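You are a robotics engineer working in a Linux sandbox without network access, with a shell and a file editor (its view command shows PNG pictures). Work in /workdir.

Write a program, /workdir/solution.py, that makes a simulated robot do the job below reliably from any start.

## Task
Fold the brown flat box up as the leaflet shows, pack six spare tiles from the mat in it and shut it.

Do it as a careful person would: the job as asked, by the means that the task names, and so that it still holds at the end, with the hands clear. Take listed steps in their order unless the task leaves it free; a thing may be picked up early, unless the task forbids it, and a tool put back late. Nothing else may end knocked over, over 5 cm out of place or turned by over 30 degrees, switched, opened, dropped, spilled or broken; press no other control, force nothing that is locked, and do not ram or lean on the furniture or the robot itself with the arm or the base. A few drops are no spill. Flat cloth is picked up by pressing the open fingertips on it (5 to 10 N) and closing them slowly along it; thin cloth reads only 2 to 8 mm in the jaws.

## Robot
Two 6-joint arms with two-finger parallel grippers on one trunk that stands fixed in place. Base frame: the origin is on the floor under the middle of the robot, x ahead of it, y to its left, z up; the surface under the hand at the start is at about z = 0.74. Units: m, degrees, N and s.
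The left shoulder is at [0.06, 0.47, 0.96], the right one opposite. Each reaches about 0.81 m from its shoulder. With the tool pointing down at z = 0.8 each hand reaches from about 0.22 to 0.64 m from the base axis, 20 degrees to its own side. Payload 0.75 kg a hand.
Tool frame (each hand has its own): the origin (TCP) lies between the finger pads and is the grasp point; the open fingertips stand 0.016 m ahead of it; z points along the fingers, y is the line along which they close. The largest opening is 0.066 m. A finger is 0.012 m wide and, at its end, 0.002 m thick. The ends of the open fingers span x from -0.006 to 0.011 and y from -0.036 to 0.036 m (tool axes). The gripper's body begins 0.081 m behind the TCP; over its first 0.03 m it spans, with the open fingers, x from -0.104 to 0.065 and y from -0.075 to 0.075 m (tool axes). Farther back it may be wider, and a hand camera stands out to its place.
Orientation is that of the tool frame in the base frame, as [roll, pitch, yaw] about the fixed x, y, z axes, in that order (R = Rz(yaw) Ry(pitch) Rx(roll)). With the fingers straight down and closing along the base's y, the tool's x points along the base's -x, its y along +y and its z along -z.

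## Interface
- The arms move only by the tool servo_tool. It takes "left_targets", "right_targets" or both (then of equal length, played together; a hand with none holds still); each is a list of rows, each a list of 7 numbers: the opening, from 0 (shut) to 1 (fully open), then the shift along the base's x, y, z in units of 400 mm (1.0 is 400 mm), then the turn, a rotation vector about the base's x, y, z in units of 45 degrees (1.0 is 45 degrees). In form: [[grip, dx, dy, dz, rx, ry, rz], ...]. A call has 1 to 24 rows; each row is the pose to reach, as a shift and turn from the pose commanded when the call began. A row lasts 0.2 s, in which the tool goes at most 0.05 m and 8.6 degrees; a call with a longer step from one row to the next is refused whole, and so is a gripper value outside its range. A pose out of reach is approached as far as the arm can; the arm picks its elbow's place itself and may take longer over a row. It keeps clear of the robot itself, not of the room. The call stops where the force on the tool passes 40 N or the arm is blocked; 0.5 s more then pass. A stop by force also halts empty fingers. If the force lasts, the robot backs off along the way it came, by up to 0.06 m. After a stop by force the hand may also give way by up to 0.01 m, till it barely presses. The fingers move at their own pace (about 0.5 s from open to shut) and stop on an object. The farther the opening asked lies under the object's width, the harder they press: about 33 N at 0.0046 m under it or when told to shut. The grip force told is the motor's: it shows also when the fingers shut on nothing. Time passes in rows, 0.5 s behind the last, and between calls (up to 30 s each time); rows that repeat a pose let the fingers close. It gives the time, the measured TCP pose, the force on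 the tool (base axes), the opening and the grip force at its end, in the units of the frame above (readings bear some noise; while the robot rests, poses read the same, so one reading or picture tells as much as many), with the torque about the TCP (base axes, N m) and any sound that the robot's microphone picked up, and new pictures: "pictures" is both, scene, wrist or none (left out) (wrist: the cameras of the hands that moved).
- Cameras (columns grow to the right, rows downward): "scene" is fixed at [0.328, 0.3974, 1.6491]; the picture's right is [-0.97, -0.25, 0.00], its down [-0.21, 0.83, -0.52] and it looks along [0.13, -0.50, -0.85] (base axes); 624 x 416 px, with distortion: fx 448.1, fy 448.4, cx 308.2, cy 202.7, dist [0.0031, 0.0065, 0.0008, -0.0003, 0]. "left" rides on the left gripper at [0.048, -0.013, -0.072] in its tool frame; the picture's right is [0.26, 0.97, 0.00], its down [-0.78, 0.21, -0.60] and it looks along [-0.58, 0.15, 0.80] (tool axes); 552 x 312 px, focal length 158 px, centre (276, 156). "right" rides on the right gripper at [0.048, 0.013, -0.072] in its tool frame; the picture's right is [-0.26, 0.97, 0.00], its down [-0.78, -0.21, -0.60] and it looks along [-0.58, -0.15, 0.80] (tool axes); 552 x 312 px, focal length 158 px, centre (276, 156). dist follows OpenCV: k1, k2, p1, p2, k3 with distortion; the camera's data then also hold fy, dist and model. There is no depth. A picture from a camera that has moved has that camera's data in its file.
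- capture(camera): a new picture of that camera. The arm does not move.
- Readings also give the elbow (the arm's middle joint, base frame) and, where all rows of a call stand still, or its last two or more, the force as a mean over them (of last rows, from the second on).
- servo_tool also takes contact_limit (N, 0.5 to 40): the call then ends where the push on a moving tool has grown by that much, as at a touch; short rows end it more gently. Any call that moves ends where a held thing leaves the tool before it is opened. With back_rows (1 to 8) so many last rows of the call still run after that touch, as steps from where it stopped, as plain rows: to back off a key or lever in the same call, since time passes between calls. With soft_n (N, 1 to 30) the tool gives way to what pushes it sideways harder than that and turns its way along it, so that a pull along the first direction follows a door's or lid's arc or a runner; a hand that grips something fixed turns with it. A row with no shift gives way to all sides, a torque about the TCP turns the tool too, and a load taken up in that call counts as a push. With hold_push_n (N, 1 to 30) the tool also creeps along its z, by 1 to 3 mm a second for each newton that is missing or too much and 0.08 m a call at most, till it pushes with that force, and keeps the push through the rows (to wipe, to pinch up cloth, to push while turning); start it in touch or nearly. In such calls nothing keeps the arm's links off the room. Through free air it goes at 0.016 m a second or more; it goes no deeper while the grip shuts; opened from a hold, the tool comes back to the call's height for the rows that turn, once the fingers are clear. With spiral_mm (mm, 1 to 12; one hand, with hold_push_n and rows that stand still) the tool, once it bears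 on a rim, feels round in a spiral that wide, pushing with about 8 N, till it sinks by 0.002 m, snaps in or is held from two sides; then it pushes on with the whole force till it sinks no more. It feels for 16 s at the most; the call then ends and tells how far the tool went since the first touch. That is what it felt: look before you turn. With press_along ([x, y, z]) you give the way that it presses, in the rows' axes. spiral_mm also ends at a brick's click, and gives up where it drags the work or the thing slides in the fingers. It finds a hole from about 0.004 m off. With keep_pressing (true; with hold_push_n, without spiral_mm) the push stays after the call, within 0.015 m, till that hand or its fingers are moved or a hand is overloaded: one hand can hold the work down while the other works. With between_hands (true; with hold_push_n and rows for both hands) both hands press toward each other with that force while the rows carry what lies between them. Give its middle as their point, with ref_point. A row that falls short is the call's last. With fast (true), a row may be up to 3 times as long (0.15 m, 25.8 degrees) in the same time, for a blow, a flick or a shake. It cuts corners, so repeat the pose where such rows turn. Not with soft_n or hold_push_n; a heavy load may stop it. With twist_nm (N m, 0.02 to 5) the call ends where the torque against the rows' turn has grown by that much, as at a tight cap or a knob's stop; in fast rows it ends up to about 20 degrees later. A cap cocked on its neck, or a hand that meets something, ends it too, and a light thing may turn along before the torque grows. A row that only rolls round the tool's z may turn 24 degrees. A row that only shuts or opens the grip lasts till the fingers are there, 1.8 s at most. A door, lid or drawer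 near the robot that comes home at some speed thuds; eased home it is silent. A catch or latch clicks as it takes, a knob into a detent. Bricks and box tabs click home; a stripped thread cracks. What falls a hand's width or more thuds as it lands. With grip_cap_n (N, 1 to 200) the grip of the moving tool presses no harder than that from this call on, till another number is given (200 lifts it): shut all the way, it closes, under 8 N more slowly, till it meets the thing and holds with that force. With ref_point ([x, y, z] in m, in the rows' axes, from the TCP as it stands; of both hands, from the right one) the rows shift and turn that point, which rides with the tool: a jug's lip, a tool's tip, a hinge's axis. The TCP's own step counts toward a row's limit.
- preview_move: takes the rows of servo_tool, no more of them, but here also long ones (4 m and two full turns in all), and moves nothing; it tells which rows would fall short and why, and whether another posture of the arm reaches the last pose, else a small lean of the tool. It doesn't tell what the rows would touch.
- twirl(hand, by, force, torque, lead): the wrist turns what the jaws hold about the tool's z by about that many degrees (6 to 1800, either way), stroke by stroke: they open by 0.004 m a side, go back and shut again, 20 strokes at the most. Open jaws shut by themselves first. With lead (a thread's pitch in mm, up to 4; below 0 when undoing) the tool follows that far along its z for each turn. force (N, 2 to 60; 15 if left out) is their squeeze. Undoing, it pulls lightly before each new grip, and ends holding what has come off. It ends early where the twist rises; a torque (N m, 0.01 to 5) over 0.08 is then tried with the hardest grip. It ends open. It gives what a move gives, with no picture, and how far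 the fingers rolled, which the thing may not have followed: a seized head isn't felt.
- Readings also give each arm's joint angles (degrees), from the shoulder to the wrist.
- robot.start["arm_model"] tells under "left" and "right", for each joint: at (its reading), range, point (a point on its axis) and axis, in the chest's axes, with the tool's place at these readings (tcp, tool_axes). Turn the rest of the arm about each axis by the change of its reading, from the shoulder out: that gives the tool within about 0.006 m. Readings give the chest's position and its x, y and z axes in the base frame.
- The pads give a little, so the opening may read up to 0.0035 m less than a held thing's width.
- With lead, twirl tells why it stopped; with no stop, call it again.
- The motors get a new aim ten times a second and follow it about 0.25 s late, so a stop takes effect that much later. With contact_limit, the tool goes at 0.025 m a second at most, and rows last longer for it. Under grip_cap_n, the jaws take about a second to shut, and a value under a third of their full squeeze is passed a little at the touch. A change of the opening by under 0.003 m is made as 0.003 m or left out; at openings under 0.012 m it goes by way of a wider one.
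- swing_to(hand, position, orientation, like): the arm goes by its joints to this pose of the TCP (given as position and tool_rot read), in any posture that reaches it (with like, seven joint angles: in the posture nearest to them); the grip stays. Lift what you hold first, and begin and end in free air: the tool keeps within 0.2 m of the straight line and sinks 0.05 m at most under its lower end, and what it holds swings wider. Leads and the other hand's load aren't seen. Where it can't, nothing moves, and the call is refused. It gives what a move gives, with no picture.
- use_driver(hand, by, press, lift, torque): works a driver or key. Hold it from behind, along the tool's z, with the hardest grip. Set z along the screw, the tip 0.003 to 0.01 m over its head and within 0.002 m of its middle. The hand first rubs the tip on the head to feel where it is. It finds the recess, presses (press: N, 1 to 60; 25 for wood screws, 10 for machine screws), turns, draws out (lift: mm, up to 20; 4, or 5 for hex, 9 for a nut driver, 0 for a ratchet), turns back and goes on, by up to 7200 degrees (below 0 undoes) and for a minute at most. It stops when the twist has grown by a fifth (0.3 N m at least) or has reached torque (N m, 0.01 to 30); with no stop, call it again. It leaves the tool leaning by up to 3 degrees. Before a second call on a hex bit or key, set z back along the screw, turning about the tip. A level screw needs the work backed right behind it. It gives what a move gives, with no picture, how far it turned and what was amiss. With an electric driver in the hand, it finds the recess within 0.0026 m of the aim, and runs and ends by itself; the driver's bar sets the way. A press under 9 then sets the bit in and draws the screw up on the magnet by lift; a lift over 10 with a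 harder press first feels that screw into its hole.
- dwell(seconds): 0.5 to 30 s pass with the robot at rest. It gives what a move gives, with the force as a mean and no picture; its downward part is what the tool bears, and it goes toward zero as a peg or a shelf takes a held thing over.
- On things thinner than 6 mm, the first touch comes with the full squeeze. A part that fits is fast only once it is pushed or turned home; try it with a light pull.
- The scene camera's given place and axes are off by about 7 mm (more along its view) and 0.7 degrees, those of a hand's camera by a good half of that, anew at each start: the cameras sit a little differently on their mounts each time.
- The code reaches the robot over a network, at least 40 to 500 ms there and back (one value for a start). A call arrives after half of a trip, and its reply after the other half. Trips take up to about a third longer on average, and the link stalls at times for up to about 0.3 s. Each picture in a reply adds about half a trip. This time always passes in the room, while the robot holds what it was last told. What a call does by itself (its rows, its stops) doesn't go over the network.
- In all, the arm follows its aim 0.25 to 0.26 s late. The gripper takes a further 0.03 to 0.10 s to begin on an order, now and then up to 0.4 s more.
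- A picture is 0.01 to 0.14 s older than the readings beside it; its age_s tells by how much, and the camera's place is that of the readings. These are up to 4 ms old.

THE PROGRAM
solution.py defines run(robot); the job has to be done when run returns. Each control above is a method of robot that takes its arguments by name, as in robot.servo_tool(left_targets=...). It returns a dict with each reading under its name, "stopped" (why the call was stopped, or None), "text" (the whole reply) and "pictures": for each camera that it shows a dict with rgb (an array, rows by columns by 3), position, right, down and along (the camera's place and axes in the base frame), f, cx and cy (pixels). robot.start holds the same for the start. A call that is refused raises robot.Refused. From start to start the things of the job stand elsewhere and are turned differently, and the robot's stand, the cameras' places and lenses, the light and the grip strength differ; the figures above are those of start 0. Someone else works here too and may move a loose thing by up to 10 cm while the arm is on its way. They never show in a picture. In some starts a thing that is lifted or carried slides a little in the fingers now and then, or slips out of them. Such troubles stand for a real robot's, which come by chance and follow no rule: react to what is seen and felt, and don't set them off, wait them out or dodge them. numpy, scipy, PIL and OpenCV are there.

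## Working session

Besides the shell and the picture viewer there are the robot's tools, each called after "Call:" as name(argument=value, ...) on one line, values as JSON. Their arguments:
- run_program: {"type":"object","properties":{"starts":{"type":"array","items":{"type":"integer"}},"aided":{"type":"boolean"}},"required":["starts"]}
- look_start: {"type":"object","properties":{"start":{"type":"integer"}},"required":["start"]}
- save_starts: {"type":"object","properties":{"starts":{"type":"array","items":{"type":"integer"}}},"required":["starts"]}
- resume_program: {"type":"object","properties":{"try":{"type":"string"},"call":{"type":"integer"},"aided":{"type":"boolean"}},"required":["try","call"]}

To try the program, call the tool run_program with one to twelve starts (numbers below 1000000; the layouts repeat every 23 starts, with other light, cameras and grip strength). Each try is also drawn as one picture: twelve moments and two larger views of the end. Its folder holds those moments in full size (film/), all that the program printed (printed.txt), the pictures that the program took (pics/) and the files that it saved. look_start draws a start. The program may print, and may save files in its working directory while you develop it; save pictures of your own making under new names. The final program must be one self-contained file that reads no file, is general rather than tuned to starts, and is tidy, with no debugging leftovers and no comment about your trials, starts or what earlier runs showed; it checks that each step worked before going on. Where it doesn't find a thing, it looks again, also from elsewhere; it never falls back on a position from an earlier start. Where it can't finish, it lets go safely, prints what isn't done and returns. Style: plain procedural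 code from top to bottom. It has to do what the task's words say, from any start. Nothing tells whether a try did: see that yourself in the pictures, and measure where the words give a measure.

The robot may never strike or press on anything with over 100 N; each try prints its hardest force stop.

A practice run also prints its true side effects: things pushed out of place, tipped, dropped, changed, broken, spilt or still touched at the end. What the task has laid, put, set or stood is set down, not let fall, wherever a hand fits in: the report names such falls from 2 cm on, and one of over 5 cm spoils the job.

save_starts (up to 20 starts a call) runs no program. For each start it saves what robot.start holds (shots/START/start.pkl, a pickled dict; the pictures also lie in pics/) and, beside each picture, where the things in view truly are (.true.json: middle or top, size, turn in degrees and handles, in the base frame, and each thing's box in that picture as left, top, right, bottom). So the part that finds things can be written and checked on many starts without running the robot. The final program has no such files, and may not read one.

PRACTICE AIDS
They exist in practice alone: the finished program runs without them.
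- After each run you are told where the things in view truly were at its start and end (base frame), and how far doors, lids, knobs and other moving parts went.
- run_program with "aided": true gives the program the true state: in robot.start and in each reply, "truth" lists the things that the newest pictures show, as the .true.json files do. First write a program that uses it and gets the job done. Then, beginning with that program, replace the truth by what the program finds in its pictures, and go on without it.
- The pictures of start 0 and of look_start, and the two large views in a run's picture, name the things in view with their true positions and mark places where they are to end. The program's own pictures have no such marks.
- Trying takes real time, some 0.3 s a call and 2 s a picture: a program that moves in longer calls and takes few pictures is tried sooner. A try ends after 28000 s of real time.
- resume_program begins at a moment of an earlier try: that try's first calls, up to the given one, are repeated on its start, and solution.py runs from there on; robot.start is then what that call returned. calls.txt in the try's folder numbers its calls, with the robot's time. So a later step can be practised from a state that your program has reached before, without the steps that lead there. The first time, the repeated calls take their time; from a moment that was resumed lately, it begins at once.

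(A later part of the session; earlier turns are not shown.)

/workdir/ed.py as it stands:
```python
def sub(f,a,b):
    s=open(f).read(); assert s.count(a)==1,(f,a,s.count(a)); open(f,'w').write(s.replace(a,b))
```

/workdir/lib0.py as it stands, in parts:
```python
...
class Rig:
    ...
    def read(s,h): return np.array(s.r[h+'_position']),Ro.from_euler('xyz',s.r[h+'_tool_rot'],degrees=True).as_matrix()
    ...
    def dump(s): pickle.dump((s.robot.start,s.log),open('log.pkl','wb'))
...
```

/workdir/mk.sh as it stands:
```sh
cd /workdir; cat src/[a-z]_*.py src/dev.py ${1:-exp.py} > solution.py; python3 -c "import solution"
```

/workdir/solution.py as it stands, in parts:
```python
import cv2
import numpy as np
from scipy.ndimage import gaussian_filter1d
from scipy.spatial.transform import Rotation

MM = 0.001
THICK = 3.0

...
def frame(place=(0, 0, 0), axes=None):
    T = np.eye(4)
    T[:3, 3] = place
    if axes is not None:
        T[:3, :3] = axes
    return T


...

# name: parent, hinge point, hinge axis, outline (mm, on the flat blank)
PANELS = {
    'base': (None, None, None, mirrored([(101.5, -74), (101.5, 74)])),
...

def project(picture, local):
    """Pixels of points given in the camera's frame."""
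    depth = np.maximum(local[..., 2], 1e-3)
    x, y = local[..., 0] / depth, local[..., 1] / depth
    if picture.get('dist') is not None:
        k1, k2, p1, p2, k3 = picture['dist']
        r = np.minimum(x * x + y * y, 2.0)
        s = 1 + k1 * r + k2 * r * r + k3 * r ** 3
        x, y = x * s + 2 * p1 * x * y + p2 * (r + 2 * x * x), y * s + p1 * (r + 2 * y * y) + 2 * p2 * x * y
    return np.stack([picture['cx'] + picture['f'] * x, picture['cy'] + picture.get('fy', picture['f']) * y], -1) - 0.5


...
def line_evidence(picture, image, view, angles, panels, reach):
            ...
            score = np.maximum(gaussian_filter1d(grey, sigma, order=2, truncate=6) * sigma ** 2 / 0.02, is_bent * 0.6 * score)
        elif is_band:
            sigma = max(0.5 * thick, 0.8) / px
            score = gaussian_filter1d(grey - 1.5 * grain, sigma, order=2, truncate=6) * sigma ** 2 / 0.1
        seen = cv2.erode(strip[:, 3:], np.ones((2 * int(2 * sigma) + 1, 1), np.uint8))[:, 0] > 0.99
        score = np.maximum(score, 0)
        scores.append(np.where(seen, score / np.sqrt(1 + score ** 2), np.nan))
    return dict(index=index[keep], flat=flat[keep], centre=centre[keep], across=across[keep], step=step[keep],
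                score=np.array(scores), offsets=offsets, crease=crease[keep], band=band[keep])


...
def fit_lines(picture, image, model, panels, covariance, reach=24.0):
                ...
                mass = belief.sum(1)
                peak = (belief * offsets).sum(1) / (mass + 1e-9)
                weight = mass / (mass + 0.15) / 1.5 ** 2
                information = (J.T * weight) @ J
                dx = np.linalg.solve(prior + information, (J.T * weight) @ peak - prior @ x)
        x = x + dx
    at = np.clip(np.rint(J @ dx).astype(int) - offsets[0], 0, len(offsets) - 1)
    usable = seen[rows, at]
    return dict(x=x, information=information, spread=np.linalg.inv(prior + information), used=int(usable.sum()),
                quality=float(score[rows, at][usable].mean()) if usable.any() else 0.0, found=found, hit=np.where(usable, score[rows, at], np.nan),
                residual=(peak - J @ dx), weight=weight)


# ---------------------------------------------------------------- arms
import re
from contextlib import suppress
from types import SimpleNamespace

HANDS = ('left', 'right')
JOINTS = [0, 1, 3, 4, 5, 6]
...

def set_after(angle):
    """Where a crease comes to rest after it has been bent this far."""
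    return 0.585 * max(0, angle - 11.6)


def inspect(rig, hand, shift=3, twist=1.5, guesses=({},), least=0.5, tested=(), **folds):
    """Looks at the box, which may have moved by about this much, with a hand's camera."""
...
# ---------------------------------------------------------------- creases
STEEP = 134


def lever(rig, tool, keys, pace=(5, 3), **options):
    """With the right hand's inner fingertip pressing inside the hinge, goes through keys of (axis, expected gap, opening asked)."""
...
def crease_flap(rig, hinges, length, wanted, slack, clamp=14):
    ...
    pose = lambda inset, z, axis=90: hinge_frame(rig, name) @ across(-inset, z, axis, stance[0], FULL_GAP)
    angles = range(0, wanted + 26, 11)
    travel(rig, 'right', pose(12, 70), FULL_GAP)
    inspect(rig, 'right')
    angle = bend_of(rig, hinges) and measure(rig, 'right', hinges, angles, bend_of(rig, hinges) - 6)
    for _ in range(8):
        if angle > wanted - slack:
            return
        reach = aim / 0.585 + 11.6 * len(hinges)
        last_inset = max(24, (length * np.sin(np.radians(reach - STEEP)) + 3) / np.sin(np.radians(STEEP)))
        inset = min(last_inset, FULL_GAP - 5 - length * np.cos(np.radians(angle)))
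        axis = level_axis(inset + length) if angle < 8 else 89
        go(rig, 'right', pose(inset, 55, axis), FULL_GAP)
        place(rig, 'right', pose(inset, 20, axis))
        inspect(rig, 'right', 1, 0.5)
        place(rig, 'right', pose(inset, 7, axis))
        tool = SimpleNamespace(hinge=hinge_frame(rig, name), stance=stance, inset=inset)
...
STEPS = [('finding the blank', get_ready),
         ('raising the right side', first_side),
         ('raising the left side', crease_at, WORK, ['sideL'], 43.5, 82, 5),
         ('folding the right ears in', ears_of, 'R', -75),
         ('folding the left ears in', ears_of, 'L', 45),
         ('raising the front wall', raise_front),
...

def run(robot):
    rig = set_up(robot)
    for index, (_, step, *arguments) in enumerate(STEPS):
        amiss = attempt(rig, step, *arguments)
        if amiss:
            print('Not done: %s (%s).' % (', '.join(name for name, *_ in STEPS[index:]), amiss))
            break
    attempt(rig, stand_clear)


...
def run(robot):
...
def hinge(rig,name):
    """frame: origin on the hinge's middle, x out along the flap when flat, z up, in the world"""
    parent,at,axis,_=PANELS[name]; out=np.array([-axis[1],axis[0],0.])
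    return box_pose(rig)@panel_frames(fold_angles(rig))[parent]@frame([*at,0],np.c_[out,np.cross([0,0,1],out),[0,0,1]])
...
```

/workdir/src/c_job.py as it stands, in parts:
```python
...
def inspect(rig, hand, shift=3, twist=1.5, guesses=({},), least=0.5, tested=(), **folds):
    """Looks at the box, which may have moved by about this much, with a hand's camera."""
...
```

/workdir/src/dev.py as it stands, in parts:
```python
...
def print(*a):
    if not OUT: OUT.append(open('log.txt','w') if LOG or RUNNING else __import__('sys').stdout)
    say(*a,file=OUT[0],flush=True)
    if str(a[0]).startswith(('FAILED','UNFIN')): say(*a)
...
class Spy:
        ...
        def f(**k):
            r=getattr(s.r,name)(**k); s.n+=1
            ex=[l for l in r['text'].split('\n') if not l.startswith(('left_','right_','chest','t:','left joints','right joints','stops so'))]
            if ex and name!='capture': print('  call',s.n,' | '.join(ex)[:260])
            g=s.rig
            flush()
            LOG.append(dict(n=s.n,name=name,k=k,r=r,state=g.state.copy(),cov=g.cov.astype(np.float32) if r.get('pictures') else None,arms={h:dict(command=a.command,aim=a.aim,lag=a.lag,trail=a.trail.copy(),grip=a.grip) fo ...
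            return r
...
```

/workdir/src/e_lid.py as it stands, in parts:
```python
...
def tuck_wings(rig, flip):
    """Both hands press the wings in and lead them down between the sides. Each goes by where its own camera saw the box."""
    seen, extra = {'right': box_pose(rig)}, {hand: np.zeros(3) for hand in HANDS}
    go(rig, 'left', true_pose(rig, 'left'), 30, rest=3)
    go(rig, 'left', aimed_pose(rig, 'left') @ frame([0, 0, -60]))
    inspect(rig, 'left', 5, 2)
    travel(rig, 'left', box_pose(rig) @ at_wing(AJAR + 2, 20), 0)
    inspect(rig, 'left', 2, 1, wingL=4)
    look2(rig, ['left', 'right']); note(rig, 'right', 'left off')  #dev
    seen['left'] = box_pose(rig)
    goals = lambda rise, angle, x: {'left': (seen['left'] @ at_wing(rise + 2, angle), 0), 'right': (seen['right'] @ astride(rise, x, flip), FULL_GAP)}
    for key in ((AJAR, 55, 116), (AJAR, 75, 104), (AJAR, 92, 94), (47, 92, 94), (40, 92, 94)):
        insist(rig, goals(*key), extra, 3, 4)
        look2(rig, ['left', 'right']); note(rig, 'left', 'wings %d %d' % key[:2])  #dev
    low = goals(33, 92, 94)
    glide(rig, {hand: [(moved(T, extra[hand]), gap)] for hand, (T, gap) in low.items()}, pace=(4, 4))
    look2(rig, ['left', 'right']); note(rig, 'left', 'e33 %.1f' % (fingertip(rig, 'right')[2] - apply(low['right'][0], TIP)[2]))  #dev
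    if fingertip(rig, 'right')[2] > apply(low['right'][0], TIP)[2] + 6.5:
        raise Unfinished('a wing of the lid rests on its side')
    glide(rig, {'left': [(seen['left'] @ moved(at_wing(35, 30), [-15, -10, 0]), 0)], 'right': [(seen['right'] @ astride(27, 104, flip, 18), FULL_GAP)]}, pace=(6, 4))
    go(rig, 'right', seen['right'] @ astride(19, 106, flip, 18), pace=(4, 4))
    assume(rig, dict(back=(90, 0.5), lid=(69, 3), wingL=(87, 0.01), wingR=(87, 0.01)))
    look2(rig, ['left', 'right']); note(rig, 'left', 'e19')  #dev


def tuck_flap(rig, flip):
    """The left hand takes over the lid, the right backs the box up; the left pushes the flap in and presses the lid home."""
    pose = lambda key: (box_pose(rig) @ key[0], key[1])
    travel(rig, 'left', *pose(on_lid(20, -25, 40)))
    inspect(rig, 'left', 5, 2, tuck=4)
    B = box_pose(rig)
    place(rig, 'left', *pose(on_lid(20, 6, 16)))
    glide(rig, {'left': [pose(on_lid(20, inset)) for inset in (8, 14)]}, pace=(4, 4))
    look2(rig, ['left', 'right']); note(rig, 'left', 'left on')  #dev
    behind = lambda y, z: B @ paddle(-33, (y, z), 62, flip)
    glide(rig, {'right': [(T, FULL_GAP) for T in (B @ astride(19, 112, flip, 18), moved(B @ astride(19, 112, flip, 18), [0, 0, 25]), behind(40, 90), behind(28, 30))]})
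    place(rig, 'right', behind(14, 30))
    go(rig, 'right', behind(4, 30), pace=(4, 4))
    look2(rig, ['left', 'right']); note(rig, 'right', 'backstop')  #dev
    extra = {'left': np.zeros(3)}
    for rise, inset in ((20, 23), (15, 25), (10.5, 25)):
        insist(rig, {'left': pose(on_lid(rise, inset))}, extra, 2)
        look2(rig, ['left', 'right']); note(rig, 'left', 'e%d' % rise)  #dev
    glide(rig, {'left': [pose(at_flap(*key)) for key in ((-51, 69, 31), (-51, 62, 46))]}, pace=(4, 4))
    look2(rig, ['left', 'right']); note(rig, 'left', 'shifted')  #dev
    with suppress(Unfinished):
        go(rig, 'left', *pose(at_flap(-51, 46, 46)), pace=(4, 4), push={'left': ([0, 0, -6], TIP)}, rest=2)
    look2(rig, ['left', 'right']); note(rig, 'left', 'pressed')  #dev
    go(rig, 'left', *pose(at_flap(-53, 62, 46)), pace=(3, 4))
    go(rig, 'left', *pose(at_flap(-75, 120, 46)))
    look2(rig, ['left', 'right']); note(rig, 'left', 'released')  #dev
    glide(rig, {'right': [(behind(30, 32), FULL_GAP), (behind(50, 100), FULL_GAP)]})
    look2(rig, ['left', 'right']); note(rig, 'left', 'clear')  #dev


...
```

```bash
cd /workdir && python3 - <<'E'
from ed import sub
sub('src/e_lid.py',"    inspect(rig, 'left', 5, 2)\n","    with suppress(Unfinished):\n        inspect(rig, 'left', 5, 2)\n")
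E
cat src/[a-f]_*.py | grep -v '#dev' > /tmp/plain.py; wc -l /tmp/plain.py; for n in 120 130 140; do awk -v n=$n 'length>n' /tmp/plain.py | wc -l; done
python3 - <<'E'
import ast
src=open('/tmp/plain.py').read(); L=src.split('\n'); t=ast.parse(src)
n=0
for s in ast.walk(t):
    if isinstance(s,ast.Assign) and isinstance(s.targets[0],ast.Tuple) and isinstance(s.value,ast.Tuple) and len(s.targets[0].elts)==len(s.value.elts):
        n+=1
print('tuple assigns',n)
print([f.name for f in t.body if isinstance(f,ast.FunctionDef) and not ast.get_docstring(f)])
names={x.id for x in ast.walk(t) if isinstance(x,ast.Name) and isinstance(x.ctx,ast.Load)}
print('unused',[f.name for f in t.body if isinstance(f,ast.FunctionDef) and f.name not in names],[x.id for s in t.body if isinstance(s,ast.Assign) for x in ast.walk(s.targets[0]) if isinstance(x,ast.Name) and x.id not in names])
E
grep -n "residual\|'information'\|'weight'\|'band'\|'crease'\|'found'\|'spread'" src/[a-f]*.py | cut -c1-140
```

```text
1927 /tmp/plain.py
113
54
35
tuple assigns 64
['turn', 'frame', 'apply', 'mirrored', 'on_hinge', 'build_pieces', 'camera_frame', 'piece_offsets', 'rotvec', 'unit', 'moved', 'read_pose', 'take_reply', 'true_joints', 'true_pose', 'drift', 'believe', 'doubt', 'box_pose', 'fold_angles', 'set_up', 'camera_pose', 'sample', 'detail', 'look', 'trail_terms', 'joint_error', 'aimed_pose', 'go', 'by_joints', 'tool_pose', 'fingertip', 'angle_of', 'shared', 'bend_of', 'park', 'place', 'easiest', 'flat_pose', 'way_to', 'let_go', 'take_edge', 'leave_edge', 'lever_path', 'lever_stance', 'at_ear', 'polar', 'front_stroke', 'pinching', 'raise_front', 'assume', 'fold_front', 'tile_kernel', 'tile_frame', 'slot_place', 'apart', 'squarely_near', 'loose', 'look_out', 'search_tile', 'in_box', 'inside', 'tile_grip',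 'at_tuck', 'hold_side', 'shut_lid', 'first_side', 'crease_at', 'ears_of', 'run']
unused ['set_after', 'run'] []
src/a_vis.py:257:                residual=(peak - J @ dx), weight=weight)
src/b_rig.py:276:    update(rig, H, fit['x'], fit['spread'])
src/b_rig.py:277:    return np.nansum(fit['hit'] - least + 0.2 - 0.4 * np.isin(NAMES, tested)[fit['found']['index']])
```

```bash
cd /workdir && python3 - <<'E'
from ed import sub
A,B,C,D,E_,F=['src/%s.py'%n for n in 'a_vis b_rig c_job d_tiles e_lid f_run'.split()]
def doc(f,name,text):
    s=open(f).read(); i=s.index('\ndef %s('%name); j=s.index(':\n',i)+2
    open(f,'w').write(s[:j]+'    """%s"""\n'%text+s[j:])
sub(A,'''import cv2
import numpy as np
''','''"""Folds a flat mailer box up, packs six tiles in it and shuts its lid. Lengths are in mm and angles in degrees.

A Kalman filter tracks the box's pose, its fold angles and the errors of the arms and cameras; it is fed by fitting the
box's edges and creases to pictures. The job's steps are listed in STEPS, at the end.
"""
import re
from contextlib import suppress
from types import SimpleNamespace

import cv2
import numpy as np
''')
sub(B,'''import re
from contextlib import suppress
from types import SimpleNamespace

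''','')
sub(A,"MM = 0.001\n","# ---------------------------------------------------------------- the box's shape\nMM = 0.001\n")
sub(A,"def project(picture, local):","# ---------------------------------------------------------------- pictures\ndef project(picture, local):")
sub(A,", offsets=offsets, crease=crease[keep], band=band[keep])",", offsets=offsets)")
sub(A,'''    return dict(x=x, information=information, spread=np.linalg.inv(prior + information), used=int(usable.sum()),
                quality=float(score[rows, at][usable].mean()) if usable.any() else 0.0, found=found, hit=np.where(usable, score[rows, at], np.nan),
                residual=(peak - J @ dx), weight=weight)''','''    return dict(x=x, spread=np.linalg.inv(prior + information), used=int(usable.sum()), index=found['index'],
                quality=float(score[rows, at][usable].mean()) if usable.any() else 0.0,
                hit=np.where(usable, score[rows, at], np.nan))''')
sub(B,"[fit['found']['index']]","[fit['index']]")
sub(C,'''def set_after(angle):
    """Where a crease comes to rest after it has been bent this far."""
    return 0.585 * max(0, angle - 11.6)


''','')
sub(C,"STEEP = 134\n","STEEP = 134\n# A crease springs back whole from a bend of up to ELASTIC, and keeps this share of what goes beyond.\nELASTIC, KEPT = 11.6, 0.585\n")
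sub(C,"aim / 0.585 + 11.6 * len(hinges)","aim / KEPT + ELASTIC * len(hinges)")
sub(A,"# name: parent, hinge point, hinge axis, outline (mm, on the flat blank)\n","# name: parent, hinge point, hinge axis, outline on the flat blank. The box's y points to its lid.\n# 'fear' and 'bear' are a side's front and back ear; R and L are right and left.\n")
doc(A,'build_pieces','Cuts the outlines into short pieces: rows of panel, is a crease, middle (x, y), way (x, y) and half length.')
doc(A,'piece_offsets','How many steps across its line each piece lies from where its evidence was sampled.')
doc(B,'take_reply','Notes the readings. What is known of play and friction fades as the joints move.')
doc(B,'drift','Keeps this share of an estimate, and lets its uncertainty go toward this spread.')
doc(B,'set_up','The rig: models of both arms, and the filter with all that is known about the box and the robot.')
doc(B,'detail','What is left of an image between two blurs.')
doc(B,'trail_terms',"The tool's pose, and the matrix that takes the arm's trail to how far its command has to lie ahead.")
doc(C,'tool_pose',"The hand's pose with its point at on this point, its fingers along z and closing along y.")
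doc(C,'easiest','The option whose path suits the arm best; of the easy ones, the first.')
doc(C,'take_edge',"Sets the fingertips down on either side of a hinge and shuts them on the flap's edge.")
doc(C,'at_ear',"The hand on an ear that is rolled in this far, in the box's frame.")
doc(C,'front_stroke',"The left hand's poses and openings for the keys of a stroke, at y along the front wall's hinge.")
doc(C,'raise_front','Creases the inner wall till the left hand can get under it, and lifts the front wall by it.')
doc(C,'fold_front','Rolls the inner wall over the ears and down into the box.')
doc(D,'tile_kernel','A filter for a red rectangle with nothing red around it.')
doc(D,'search_tile','Looks over the table from one place after another for a tile outside the box.')
doc(E_,'hold_side','The left hand pinches the left side and holds the box down.')
doc(E_,'shut_lid','Goes on from wherever the lid rests, till a look shows that it stays shut.')
sub(F,"def run(robot):\n","def run(robot):\n")
E
cat > final.py <<'E'
"""Builds the final solution.py from src/ (dev only)."""
import ast,glob,io,re,tokenize,builtins,symtable,sys
W=120
src=''.join(open(f).read() for f in sorted(glob.glob('src/[a-f]_*.py')))
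src=''.join(l for l in src.splitlines(True) if '#dev' not in l)
src=re.sub(r'\n{4,}','\n\n\n',src).rstrip()+'\n'
plain=src
COST={',':0,'for':-3,'if':-1,'else':1,'or':1,'and':2,'|':3,'&':3,'+':4,'-':4,'<':4,'>':4,'*':8,'/':8,'@':8}
def breaks(src):
    """per line: (column, cost, column of the open bracket's content or None, line of that bracket)"""
    out={}; stack=[]; prev=None; lam=[]
    T=[t for t in tokenize.generate_tokens(io.StringIO(src).readline) if t.type not in (tokenize.NL,tokenize.COMMENT)]
    for t in T:
        if stack and prev.end[0]==t.start[0] and t.start[1]>prev.end[1]:
            c=None
            if prev.string==',' and t.string not in ')]}': c=0
            elif t.string in COST and t.string!=',' and (prev.type in (tokenize.NAME,tokenize.NUMBER,tokenize.STRING) or prev.string in ')]}') and prev.string not in ('in','if','else','and','or','not','return'): c=COST[t.string]
            if c is not None and not (stack[-1][2] and prev.string==','): out.setdefault(t.start[0],[]).append((t.start[1],c+7*len(stack)+(25 if stack[-1][3] else 0),stack[-1][:2]))
        if t.type==tokenize.OP and t.string in '([{': stack.append([t.start[0],t.end[1],False,t.string=='[' and (prev.type==tokenize.NAME and prev.string not in ('in','return','else','c_','r_') or prev.string in ')]') and prev.end==t.start])
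        elif t.type==tokenize.OP and t.string in ')]}': stack.pop()
        elif stack and t.string in ('for','lambda'): stack[-1][2]=True
        elif stack and t.string in ('in',':'): stack[-1][2]=False
        prev=t
    return out
def layouts(line,no,cands,lines):
    import itertools
    best=None; base=len(line)-len(line.lstrip())
    for k in (1,2,3):
        for combo in itertools.combinations(cands,k):
            parts=[]; shifts=[(0,0)]; start=0; indent=None; ok=True; cost=14*k
            for col,c,(bl,bc) in combo:
                parts.append((' '*indent if indent is not None else '')+line[start:col].rstrip())
                indent=bc+([s for at,s in shifts if at<bc] or [0])[-1] if bl==no else bc
                shifts.append((col,indent-col)); start=col; cost+=c+max(0,indent-60)*.3
            parts.append(' '*indent+line[start:])
            if max(map(len,parts))>W: continue
            cost+=sum(max(0,14-len(p.strip())) for p in parts)*.4+(W-len(parts[0]))*.02
            if best is None or cost<best[0]: best=cost,parts
    return best
def parenthesized(src,no):
    for s in ast.walk(ast.parse(src)):
        v=getattr(s,'test',None) if isinstance(s,(ast.If,ast.While)) else s.value if isinstance(s,(ast.Assign,ast.Return,ast.AugAssign)) else None
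        if isinstance(v,ast.Lambda): v=v.body
        if v is not None and v.lineno==v.end_lineno==no and isinstance(v,(ast.BinOp,ast.BoolOp,ast.IfExp,ast.Compare,ast.Tuple)):
            L=src.split('\n'); l=L[no-1]; L[no-1]=l[:v.col_offset]+'('+l[v.col_offset:v.end_col_offset]+')'+l[v.end_col_offset:]
            return '\n'.join(L)
def untupled(src,no):
    for s in ast.walk(ast.parse(src)):
        if isinstance(s,ast.Assign) and s.lineno==s.end_lineno==no and isinstance(s.targets[0],ast.Tuple) and isinstance(s.value,ast.Tuple) and len(s.targets[0].elts)==len(s.value.elts):
            names=[{ast.unparse(n) for n in ast.walk(t) if isinstance(n,(ast.Name,ast.Attribute)) and isinstance(n.ctx,ast.Store)} for t in s.targets[0].elts]
            used=[{ast.unparse(n) for n in ast.walk(v) if isinstance(n,(ast.Name,ast.Attribute))} for v in s.value.elts]
            if any(names[i]&used[j] for j in range(len(used)) for i in range(j)): continue
            L=src.split('\n'); L[no-1:no]=[' '*s.col_offset+ast.get_source_segment(src,t)+' = '+ast.get_source_segment(src,v) for t,v in zip(s.targets[0].elts,s.value.elts)]
            return '\n'.join(L)
for no in range(src.count('\n'),0,-1):
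    if len(src.split('\n')[no-1])>W: src=untupled(src,no) or src
plain=src; no=1; left=[]
while no<=src.count('\n'):
    L=src.split('\n'); line=L[no-1]
    if len(line)>W:
        options=[]
        for extra,s in ((0,src),(3,parenthesized(src,no))):
            if s:
                b=layouts(s.split('\n')[no-1],no,breaks(s).get(no,[]),L)
                if b: options.append((b[0]+extra,b[1]))
        if options: L[no-1:no]=min(options)[1]; src='\n'.join(L)
        else: left.append(line)
    no+=1
assert ast.dump(ast.parse(src))==ast.dump(ast.parse(plain))
for l in left: print('LONG',len(l),l)
top=symtable.symtable(src,'s','exec'); known={s.get_name() for s in top.get_symbols() if s.is_assigned() or s.is_imported()}|set(dir(builtins))
def walk(t):
    for s in t.get_symbols():
        if s.is_global() and s.is_referenced() and s.get_name() not in known: print('UNDEFINED',t.get_name(),s.get_name())
        if t.get_type()=='function' and s.is_local() and not s.is_referenced() and s.get_name()[0] not in '_.' and not any(s.get_name() in c.get_identifiers() for c in t.get_children()): print('unused',t.get_name(),s.get_name())
    for c in t.get_children(): walk(c)
walk(top)
open(sys.argv[1] if len(sys.argv)>1 else 'solution.py','w').write(src); print(src.count('\n'),'lines')
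E
time python3 final.py /tmp/final.py
```

```text
LONG 128     """The parameters (prior: zero mean, this covariance) at which model(parameters) = (view, angles) suits the picture best."""
LONG 132     """Fits the box's pose and fold angles to a picture. Returns how much of the picture that explains, or None if it does not suit.
LONG 127     """Plays rows of (commanded pose, opening in mm) for one or both hands. A card that leaves the jaws is no reason to end."""
LONG 129     """How much a path of joint angles comes too near the box, the table and what stands on it, the platform or the other arm."""
LONG 138     """A hand that closes across a hinge, in the hinge's frame: inner fingertip at x, y, z; at axis 90 upright, over 90 leaning inward."""
LONG 128     """Searches this far around where the box was, and this far turned: with the scene camera, then from above with a hand's."""
LONG 123     """Against a light load: commands the hands beyond their goals, each (pose, opening), till the fingertips are there."""
LONG 132     """With the right hand's inner fingertip pressing inside the hinge, goes through keys of (axis, expected gap, opening asked)."""
LONG 133     """Keeps the edge clamped and tips it up, a little at a time, past the point where the crease gives. Returns the lean reached."""
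LONG 130     """While the right hand holds the base, the left pushes the front wall up, lays the inner wall on the ears and keeps it there.
LONG 126     """The right hand comes down astride the front wall and squeezes the inner wall to it. Returns whether that lies close."""
LONG 126     """The hand's poses on the tile and at the goal. An upset tile is taken by its length and tipped over on the bare spot."""
LONG 126     """Looks into the box from above and notes which of its places hold a tile. Returns the tiles that lie elsewhere in it."""
LONG 123     """A tile that lies astray in the box, or None if there is none, and the place to fill next. Upset tiles come first."""
LONG 124     """The left hand brings each tile from the mat to where the right hand reaches it; the right hand lays it in the box."""
LONG 124     """Both hands press the wings in and lead them down between the sides. Each goes by where its own camera saw the box."""
LONG 125     """The left hand takes over the lid, the right backs the box up; the left pushes the flap in and presses the lid home."""
LONG 129     """Does a step; after a mishap, takes the hands away, looks for the box anew and begins it again, content with fainter lines.
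unused build_pieces parent
unused build_pieces at
unused build_pieces axis
unused piece_places frames
unused piece_offsets view
unused piece_offsets frames
unused see_fingers soft
unused see_fingers shifts
unused send change
unused send way
unused play rest
unused play k
unused play last
unused arm_balls gap
unused crowding gap
unused travel ins
unused shared angle
unused vantage hinges
unused vantage angle
unused drag_box now
unused lambda G
unused hold_down spot
unused hold_down along
unused lever skew
unused lever_path hinge
unused lever_path stance
unused lambda f
unused lambda skew
unused roll_hook extra
unused find_tiles solid
unused plan_carry goal
unused plan_carry quarters
unused plan_carry tip
unused plan_carry pitch
unused carry_tile height
2050 lines
real	0m18.315s
user	0m17.737s
sys	0m0.498s
```

```bash
cd /workdir && python3 - <<'E'
from ed import sub
sub('final.py',"plain=src; no=1; left=[]",'''import textwrap
def redoc(m):
    text=m.group(0)
    if max(map(len,text.split('\\n')))<=W: return text
    flat=' '.join(text.split())
    for cut in sorted((x.end() for x in re.finditer(r'[.;:] ',flat)),key=lambda i:(flat[i-2]!='.',abs(i-len(flat)/2))):
        if max(cut,len(flat)-cut)+4<=W and min(cut,len(flat)-cut)>18: return '    '+flat[:cut].rstrip()+'\\n    '+flat[cut:]
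    return textwrap.fill(flat,W-12,initial_indent='    ',subsequent_indent='    ')
src=re.sub(r'(?ms)^    """.*?"""$',redoc,src)
plain=src; no=1; left=[]''')
s=open('final.py').read(); s='\n'.join(l for l in s.split('\n') if "print('unused'" not in l); open('final.py','w').write(s)
E
python3 final.py /tmp/final.py; cat src/[a-f]_*.py | grep -v '#dev' > /tmp/plain.py; diff /tmp/plain.py /tmp/final.py | grep '^>' | cut -c3- | head -330
```

```text
2067 lines
            ('fear', 'side' + _n, (124, -70.7), (-1, 0),
             [(104.7, -125), (133, -125), (142, -107), (142, -70.7), (104.7, -70.7)]),
            ('bear', 'side' + _n, (124, 70.7), (1, 0),
             [(105, 70.7), (143.5, 70.7), (143.5, 101), (133, 120.5), (105, 120.5)]),
            ('wing', 'lid', (96.9, 186), (0, -_s),
             [(96.9, 123), (105, 126.5), (115, 137), (124.5, 152), (130, 163), (130, 235), (96.9, 249)])):
    dark = ((grey < 0.45 * np.percentile(grey, 85))
            & (warmth < min(np.median(warmth[grey < np.percentile(grey, 12)]), 0.45) + 0.2))
    return np.dstack([np.log(picture['rgb'] + 10.0),
                      red[..., 1] * (cv2.dilate(tiles, np.ones((7, 7), np.uint8)) == 0)]).astype(np.float32)
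    return np.einsum('nij,nj->ni', T[:, :3, :2],
                     PIECES[:, 2:4]) + T[:, :3, 3], np.einsum('nij,nj->ni', T[:, :3, :2], PIECES[:, 4:6]), T[:, :3, 2]
    keep = ((depth > 15) & (centre[:, 0] > 3) & (centre[:, 0] < width - 4) & (centre[:, 1] > 3)
            & (centre[:, 1] < height - 4)
    grid = (centre[keep, None, None]
            + along[keep, None, None] * (PIECES[keep, 6, None] * np.linspace(-1, 1, 9))[:, None, :, None]
    for samples, is_crease, is_bent, is_band, px, wide, thick in zip(strips, crease[keep], bent[keep], band[keep],
                                                                     step[keep], spread[keep], rim[keep]):
            score = np.maximum(gaussian_filter1d(grey, sigma, order=2, truncate=6) * sigma ** 2 / 0.02,
                               is_bent * 0.6 * score)
    """The parameters (prior:
    zero mean, this covariance) at which model(parameters) = (view, angles) suits the picture best."""
                                   + rng.multivariate_normal(np.zeros(count), local,
                                                             1200) * rng.uniform(0.2, 1, (1200, 1))])
TRAIL_SPREAD = np.array([0.04, 0.15, 0.08, 0.05, 0.05, 0.06, 0, 0.2, 0.2, 0.2, 0.4, 0]
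                        + [0.08, 0.2, 0.25, 0.2, 0.2, 0.2] + [1.5, 1.5, 4, 0.3, 0.3, 0.3])
HULL = np.array([(x * w, y * h, z) for x in (-1, 1) for y in (-1, 1)
                 for w, h, z in ((5, 36, 16), (22, 56, -25), (22, 62, -70), (35, 75, -100), (40, 40, -190))]
    return frame(np.array(reply[hand + '_position']) / MM,
                 Rotation.from_euler('xyz', reply[hand + '_tool_rot'], degrees=True).as_matrix())
    rig = SimpleNamespace(robot=robot, arms={}, state=np.zeros(size), cov=np.zeros((size, size)), mounts={},
                          carrying=False, clicks=0, packed=[], shapes=[{}], leeway=0)
    chest = frame(np.array(start['chest position']) / MM,
                  Rotation.from_matrix(np.array(start['chest axes']).T).as_matrix())
            points=apply(chest, np.array(model['point'])[JOINTS] / MM),
                                         axes=axes / np.linalg.norm(axes, axis=1)[:, None],
            tool=chest @ frame(np.array(model['tcp']) / MM,
                               Rotation.from_matrix(np.array(model['tool_axes']).T).as_matrix()),
            command=read_pose(start, hand), grip=min(FULL_GAP, start[hand + '_finger_gap'] / MM),
                                         lag=np.zeros(6), view=None,
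    """Fits the box's pose and fold angles to a picture. Returns how much of the picture that explains, or
    None if it does not suit. The lines of tested panels have to be sharp to count, as a shadow's edge may
    pass for one."""
    blur = lambda sigma: cv2.GaussianBlur(values * valid, (0, 0),
                                          sigma) / (cv2.GaussianBlur(valid, (0, 0), sigma) + 1e-6)
    """Plays rows of (commanded pose, opening in mm) for one or both hands.
    A card that leaves the jaws is no reason to end."""
            targets[hand + '_targets'] = [[float(np.clip(gap / FULL_GAP, 0, 1)),
                                           *(difference(T, arm.command) / [400, 400, 400, 45, 45, 45]).tolist()]
                ahead += give * (np.linalg.norm(force)
                                 + (np.abs(parts).sum() - parts @ arm.lag) / (give[:3] @ unit(force)))
        parts = int(max(np.ceil(max(np.linalg.norm(d[:3]) / (7 if push else 45), np.linalg.norm(d[3:]) / 8, 1))
                        for d in steps.values()))
            fine[hand] += [(moved(last[hand][0], steps[hand] * (j + 1) / parts), rows[hand][k][1])
                           for j in range(parts)]
    now = {hand: (aimed_pose(rig, hand), rig.arms[hand].grip, rig.arms[hand].aim + joint_error(rig, hand))
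           for hand in keys}
        count = int(max(np.ceil(max(np.linalg.norm(d[:3]) / pace[0], np.linalg.norm(d[3:]) / pace[1], 1))
                        for d in steps.values()))
            whirl = np.abs(new - q)[3:].max() / max(np.linalg.norm(step[3:]) / count,
                                                    np.linalg.norm(step[:3]) / count / 4, 1)
BODY = np.array([(0, y, -100, 28) for y in (-52, -25, 0, 25, 52)]
                + [(-45, 0, -105, 28), (-78, 0, -105, 28), (48, 0, -85, 22), (0, 0, -145, 42), (0, 0, -190, 42)])
    fingers = [np.c_[2.8 - 0.07 * FINGER, side * (gap / 2 + 0.5 + 0.23 * np.minimum(FINGER, 45)), 16 - FINGER,
                     4.5 + 0.28 * FINGER] for side in (-1, 1)]
    """How much a path of joint angles comes too near the box, the table and what stands on it, the platform
    or the other arm."""
    apart = [p[..., 2] - TABLE - 22, np.maximum(p[..., 0] - PLATFORM[0] + 20, p[..., 2] - PLATFORM[1] + 10),
             np.maximum(LEAFLET_X + ROOM - p[..., 0], p[..., 2] - 1100)]
    plans = [(a + b + len(by_joints(out[-1], into[-1])), out, into)
             for a, out in detours(rig, hand, arm.aim + error, arm.gap) for b, into in ins]
            best = min(best, (cost, [(q, arm.grip) for q in out[1:]]
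                              + [(q, gap) for q in (*middle, *into[-2::-1], goal)]), key=lambda plan: plan[0])
    return (box_pose(rig) @ panel_frames(fold_angles(rig))[parent]
            @ frame([*at, 0], np.c_[out, np.cross([0, 0, 1], out), [0, 0, 1]]))
    """A hand that closes across a hinge, in the hinge's frame:
    inner fingertip at x, y, z; at axis 90 upright, over 90 leaning inward."""
    return tool_pose([x, y, z], turn(closing * flip * skew) @ [-np.cos(a), 0, -np.sin(a)], closing,
                     TIP + [0, flip * gap / 2, 0])
    shapes = [[panel_frames({**fold_angles(rig), **shared(hinges, angle + more)}) for more in (0, 6)]
              for angle in angles]
        eye = np.linalg.inv(view)[:3, 3]
        pixels = lambda points: np.clip(project(picture, apply(view, points)), -99, 999)
            apart = np.abs(along[:, 0] * shift[:, 1]
                           - along[:, 1] * shift[:, 0]) / (np.linalg.norm(along, axis=1) + 1e-9)
            values.append((seen * np.minimum(apart,
                                             2.5) * np.where(slant < -0.15, 1.5, np.where(slant < 0.15, 0.6, 1))).sum()
                          + 0.1 * min(seen.sum(), 90))
    for T in sorted((moved(now, [x, y, low + z]) for x in steps for y in steps for z in (0, 40)), key=worth,
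                    reverse=True):
        if miss < 1 and all(np.linalg.norm(T[:3, 3] - U[:3, 3]) > 60
                            for U in tried) and crowding(rig, hand, [q], FULL_GAP) < 30 and strain(arm, [T], q) < 0.6:
        merits = np.array([merit - ((grid - sum(state[SLOT[name]] for name in hinges)) / 4) ** 2
                           for merit, state, _ in trials])
    """Searches this far around where the box was, and this far turned:
    with the scene camera, then from above with a hand's."""
                   for x, y, yaw in spots + likely_spots(rig, 'right', above, middle, reach, yaws)
                   for shape in rig.shapes]
    """Against a light load:
    commands the hands beyond their goals, each (pose, opening), till the fingertips are there."""
    mat = (np.argwhere(cv2.erode((top[..., 0] * top[..., 1] < -0.13).astype(np.uint8), np.ones((2, 2)))) * 4
           + (xs[0], ys[0]))
    shift = next((shift for shift in range(0, 48, 4)
                  if (np.linalg.norm(mat - spot[:2] + (0, shift), axis=1) < 205).sum() < 3), 48)
        grip = easiest(rig, 'right',
                       [tool_pose([0, 0, THICK], [0, 0, -1], turn([0, 0, a]) @ [1, 0, 0]) for a in range(0, 360, 90)],
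        grip = easiest(rig, 'right', [tool_pose([*PANELS[side][1], 25 if rig.packed else 15], [0, 0, -1], [flip, 0, 0])
                                      for flip in CAMERA_SIDE],
        path = [a + (b - a) * part for a, b in zip(spots, spots[1:])
                for part in np.linspace(0, 1, 2 + int(abs(b[2] - a[2]) / 15))[1:]]
    grip = easiest(rig, hand, [tool_pose([*spot, THICK], along, closing)
                               for closing in ([1, 0, 0], [-1, 0, 0], [0, 1, 0], [0, -1, 0])],
    """With the right hand's inner fingertip pressing inside the hinge, goes through keys of (axis, expected
    gap, opening asked)."""
    poses = [(tool.hinge @ across(-tool.inset, 1.5, axis, flip, gap, skew=skew * max(0, axis - 95) / 37), asked)
             for axis, gap, asked in keys]
    glide(rig, {'right': poses}, pace=pace, rest=1,
          push={'right': (tool.hinge[:3, :3] @ tool.push, TIP + [0, flip * arm.gap / 2, 0])}, **options)
    return np.where(b < a, inset * np.sin(a) + length * np.sin(np.minimum(a - b, np.pi / 2)) + 2,
                    inset * np.sin(b) / np.cos(b - a))
    """Keeps the edge clamped and tips it up, a little at a time, past the point where the crease gives.
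    Returns the lean reached."""
    return easiest(rig, 'right', [(flip, skew) for skew in (0, 20, -20) for flip in CAMERA_SIDE],
                   lambda s: lever_path(hinge_frame(rig, name), s))
            leave_edge(rig, tool, fold_over(rig, tool, axis, float(jaw_gap(inset, length, STEEP, reach)) - 3
                                            if reach < STEEP else 0))
            go(rig, 'right', moved(true_pose(rig, 'right'), [0, 0, 8]),
               min(FULL_GAP, rig.arms['right'].gap + 12), rest=2)
    return frame([sx * 101.5, sy * 70.7, z],
                 turn([0, 0, sx * sy * roll])) @ tool_pose([0, sy * 39, 0], [0, 0, -1], [flip, 0, 0])
        glide(rig, {'right': [(pose(roll, 25, flip), 0) for roll in np.linspace(start, top, 12)[1:]]},
              pace=(10, 7), rest=1)
        glide(rig, {'right': [(pose(roll, 25, flip), gap) for roll, gap in ((145, 0), (125, 0), (105, 0), (88, 0),
                                                                            (88, 25), (88, 50))]}, pace=(10, 7), rest=1)
LIFT = [(*polar(20, axis, polar(43, front)), axis, 0)
        for front, axis in ((0, 54), (16, 57), (32, 61), (48, 65), (62, 68))]
ROLL = [(100, 18, 56, 35), (74, 12, 55, 35), (54, 23, 54, 35), (37, 29, 54, 35), (23, 30, 54, 40), (13, 28, 54, 40),
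        (8, 22, 54, 40), (6, 19, 54, 40)]
UNROLLED = dict(front=(45, UNKNOWN), rim=(58, 8), inner=(10, 8), fearL=(82, 2), fearR=(82, 2), sideL=(80, 3),
                sideR=(80, 3))
ROLLED = dict(front=(89, 1), rim=(80, 4), inner=(100, 4), fearL=(90, 0.01), fearR=(90, 0.01), sideL=(89, 0.01),
              sideR=(89, 0.01))
    skew = easiest(rig, 'left', (0, 12, -12),
                   lambda skew: [pose(key, skew) for key in (ROLL[0], ROLL[-1], LIFT[0], LIFT[-1])])
    glide(rig, {'left': [(moved(T, extra), gap) for T, gap in stroke((*LIFT[0][:3], 25), LIFT[0])]}, rest=4,
          grip_cap_n=15)
    glide(rig, {'left': stroke(*[(*LIFT[2][:3], gap) for gap in (0, 20, 40, 40)],
                               (85, 95, 61, 40))[0 if lifted else 2:]}, pace=(10, 4))
    pose = lambda front, axis, gap, out=0: (hinge_frame(rig, 'front')
                                            @ across(*polar(out, axis, polar(40, front)),
                                                     axis, flip, skew=skew * max(0, axis - 95) / 37), gap)
            glide(rig, {'right': [pose(*key, 0) for key in np.linspace((23, axis), (27, STEEP), 5)[1:]]}, pace=(6, 4),
                  push={'right': ([0, 0, -7], TIP)}, rest=2)
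    """While the right hand holds the base, the left pushes the front wall up, lays the inner wall on the
    ears and keeps it there. A first stroke softens the crease, so that the second does not drag the ears
    inward."""
    glide(rig, {'left': [(moved(T, extra), gap) for T, gap in stroke(*[(*ROLL[-1][:3], gap) for gap in (30, 20)])]},
          rest=3, grip_cap_n=10)
    """The right hand comes down astride the front wall and squeezes the inner wall to it.
    Returns whether that lies close."""
    pose = lambda y, z, gap, lean=(0, 8): (box_pose(rig) @ tool_pose([55, y, z], turn([*lean, 0]) @ [0, 0, -1],
                                                                     [0, 1, 0], TIP - [0, gap / 2, 0]), gap)
    outer = max(-46, apply(panel_frames(fold_angles(rig))['inner'], [0, -165, 0])[1]) - 60
    down = {'right': ([0, 0, -2], TIP)}
            glide(rig, {'right': [pose(-78, 4, 0, (lean, -1)) for lean in (-8, -8, -8, 12, 12, 12, 0)]},
                  push=down, rest=2)
LOOKOUTS = [('left', 320, 10), ('left', 370, 260), ('left', 500, 190), ('left', 400, 40), ('left', 290, 180),
            ('right', 400, -120), ('right', 520, -260), ('right', 290, -240)]
    inside = np.clip(-out / 2, 0, 1) * (0.3 + np.exp(out / 5))
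    ring = np.clip(out / 2, 0, 1) * np.clip((6 - out) / 2, 0, 1)
            scores, share, height = (flat, 4,
                                     level) if flat[:, i, j].max() > upset[:, i, j].max() else (upset, 2, UPSET)
            if (green[i, j] > 0.12) == (level == MAT_TOP) and all(np.hypot(xs[i] - t[0], ys[j] - t[1]) > 30
                                                                  for t in found):
    room = 4 * np.minimum(cv2.distanceTransform((np.abs(top[..., 0] * top[..., 1]) < 0.15).astype(np.uint8),
                                                cv2.DIST_L2, 5), 99)
    return moved(tile_frame(spot, quarter) @ tool_pose([0, 0, 6], turn([0, pitch, 0]) @ [0, 0, -1], [0, 1, 0]),
                 [0, 0, z])
    """The hand's poses on the tile and at the goal.
    An upset tile is taken by its length and tipped over on the bare spot."""
        tile = off_walls(rig, tile)
        goal = np.r_[rig.ferry[:3], UPSET]
        rooms = {0: 9, 2: 9}
        quarters = range(4)
        tip = -34
        plans = [(tile_grip(tile, a, pitch, 0), tile_grip(goal, b, pitch + tip, 0)) for a in rooms
                 for b in quarters if rooms[a] > max(rooms.values()) - 4]
    pose = lambda spot, z, yaw: tool_pose([*spot[:2], TABLE + THICK + TILE[1] + z], [0, 0, -1],
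                                          turn([0, 0, yaw]) @ [0, 1, 0])
    corners = apply(np.linalg.inv(box_pose(rig)) @ tile_frame(tile),
                    TILE[0] / 2 * np.array([(1, 1, 0), (1, -1, 0), (-1, 1, 0), (-1, -1, 0)]))
    """Looks into the box from above and notes which of its places hold a tile.
    Returns the tiles that lie elsewhere in it."""
    rig.packed = [slot
                  for slot in SLOTS if any(in_slot(rig, tile, slot) and clears_lid(rig, tile) for tile in rig.tiles)]
    """A tile that lies astray in the box, or None if there is none, and the place to fill next.
    Upset tiles come first."""
        return apart(tile, spot) + 200 * sum(apart(other, spot) < 46
                                             for other in strays if other is not tile) - 900 * (tile[3] == UPSET)
    """The left hand brings each tile from the mat to where the right hand reaches it;
    the right hand lays it in the box."""
    return tool_pose([x, 74 + yz[0], THICK / 2 + yz[1]], [0, *polar(-1, axis)], [flip, 0, 0],
                     TIP - [0, flip * FULL_GAP / 2, 0])
    return lid_frame(rise) @ tool_pose([x, -100, 3.4 + FULL_GAP * closing[2]], -back, flip * closing,
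                                       TIP + [0, flip * FULL_GAP / 2, 0])
    glide(rig, {'right': [(B() @ at_tuck(back), gap) for back, gap in ((63, 0), (50, 0), (37, 0), (37, 20), (37, 40))]},
          pace=(10, 4), rest=2)
    spots = [(polar(r, a), axis) for r, a, axis in ((250, back, 75), (218, back - 10, 55), (172, back - 6, 55),
                                                    (165, 55, 55), (158, 70, 55), (155, 88, 55))]
    glide(rig, {'right': [(B @ paddle(70, *spot, flip), FULL_GAP) for spot in spots[1:]]
                + [(B @ astride(AJAR, 134, flip), FULL_GAP)]}, pace=(9, 4))
    assume(rig, dict(back=(75, 2), lid=(54, 3))
           if angle_of(rig, 'lid') > 25 else dict(back=(89, 2), lid=(89 - AJAR, 3)))
    """Both hands press the wings in and lead them down between the sides.
    Each goes by where its own camera saw the box."""
    goals = lambda rise, angle, x: {'left': (seen['left'] @ at_wing(rise + 2, angle), 0),
                                    'right': (seen['right'] @ astride(rise, x, flip), FULL_GAP)}
    glide(rig, {'left': [(seen['left'] @ moved(at_wing(35, 30), [-15, -10, 0]), 0)],
                'right': [(seen['right'] @ astride(27, 104, flip, 18), FULL_GAP)]}, pace=(6, 4))
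    """The left hand takes over the lid, the right backs the box up;
    the left pushes the flap in and presses the lid home."""
    glide(rig, {'right': [(T, FULL_GAP)
                          for T in (B @ astride(19, 112, flip, 18), moved(B @ astride(19, 112, flip, 18), [0, 0, 25]),
                                    behind(40, 90), behind(28, 30))]})
LID_RESTS = ([dict(back=(back, 4), lid=(lid, 4), tuck=(70, 6), wingL=(60, 6), wingR=(60, 6))
              for back, lid in ((0, 0), (20, 0), (38, 0), (47, 20), (47, 42), (65, 50))]
            glide(rig, {'right': [(box_pose(rig) @ astride(rise, 106, -1, 18), FULL_GAP) for rise in (32, 19)]},
                  pace=(5, 4))
                    arm.view = ({key: picture[key] for key in ('f', 'cx', 'cy')},
                                cv2.erode(clear_of_robot(picture).astype(np.uint8), np.ones((7, 7)), borderValue=0))
    """Does a step; after a mishap, takes the hands away, looks for the box anew and begins it again,
    content with fainter lines. Returns what was amiss."""
```

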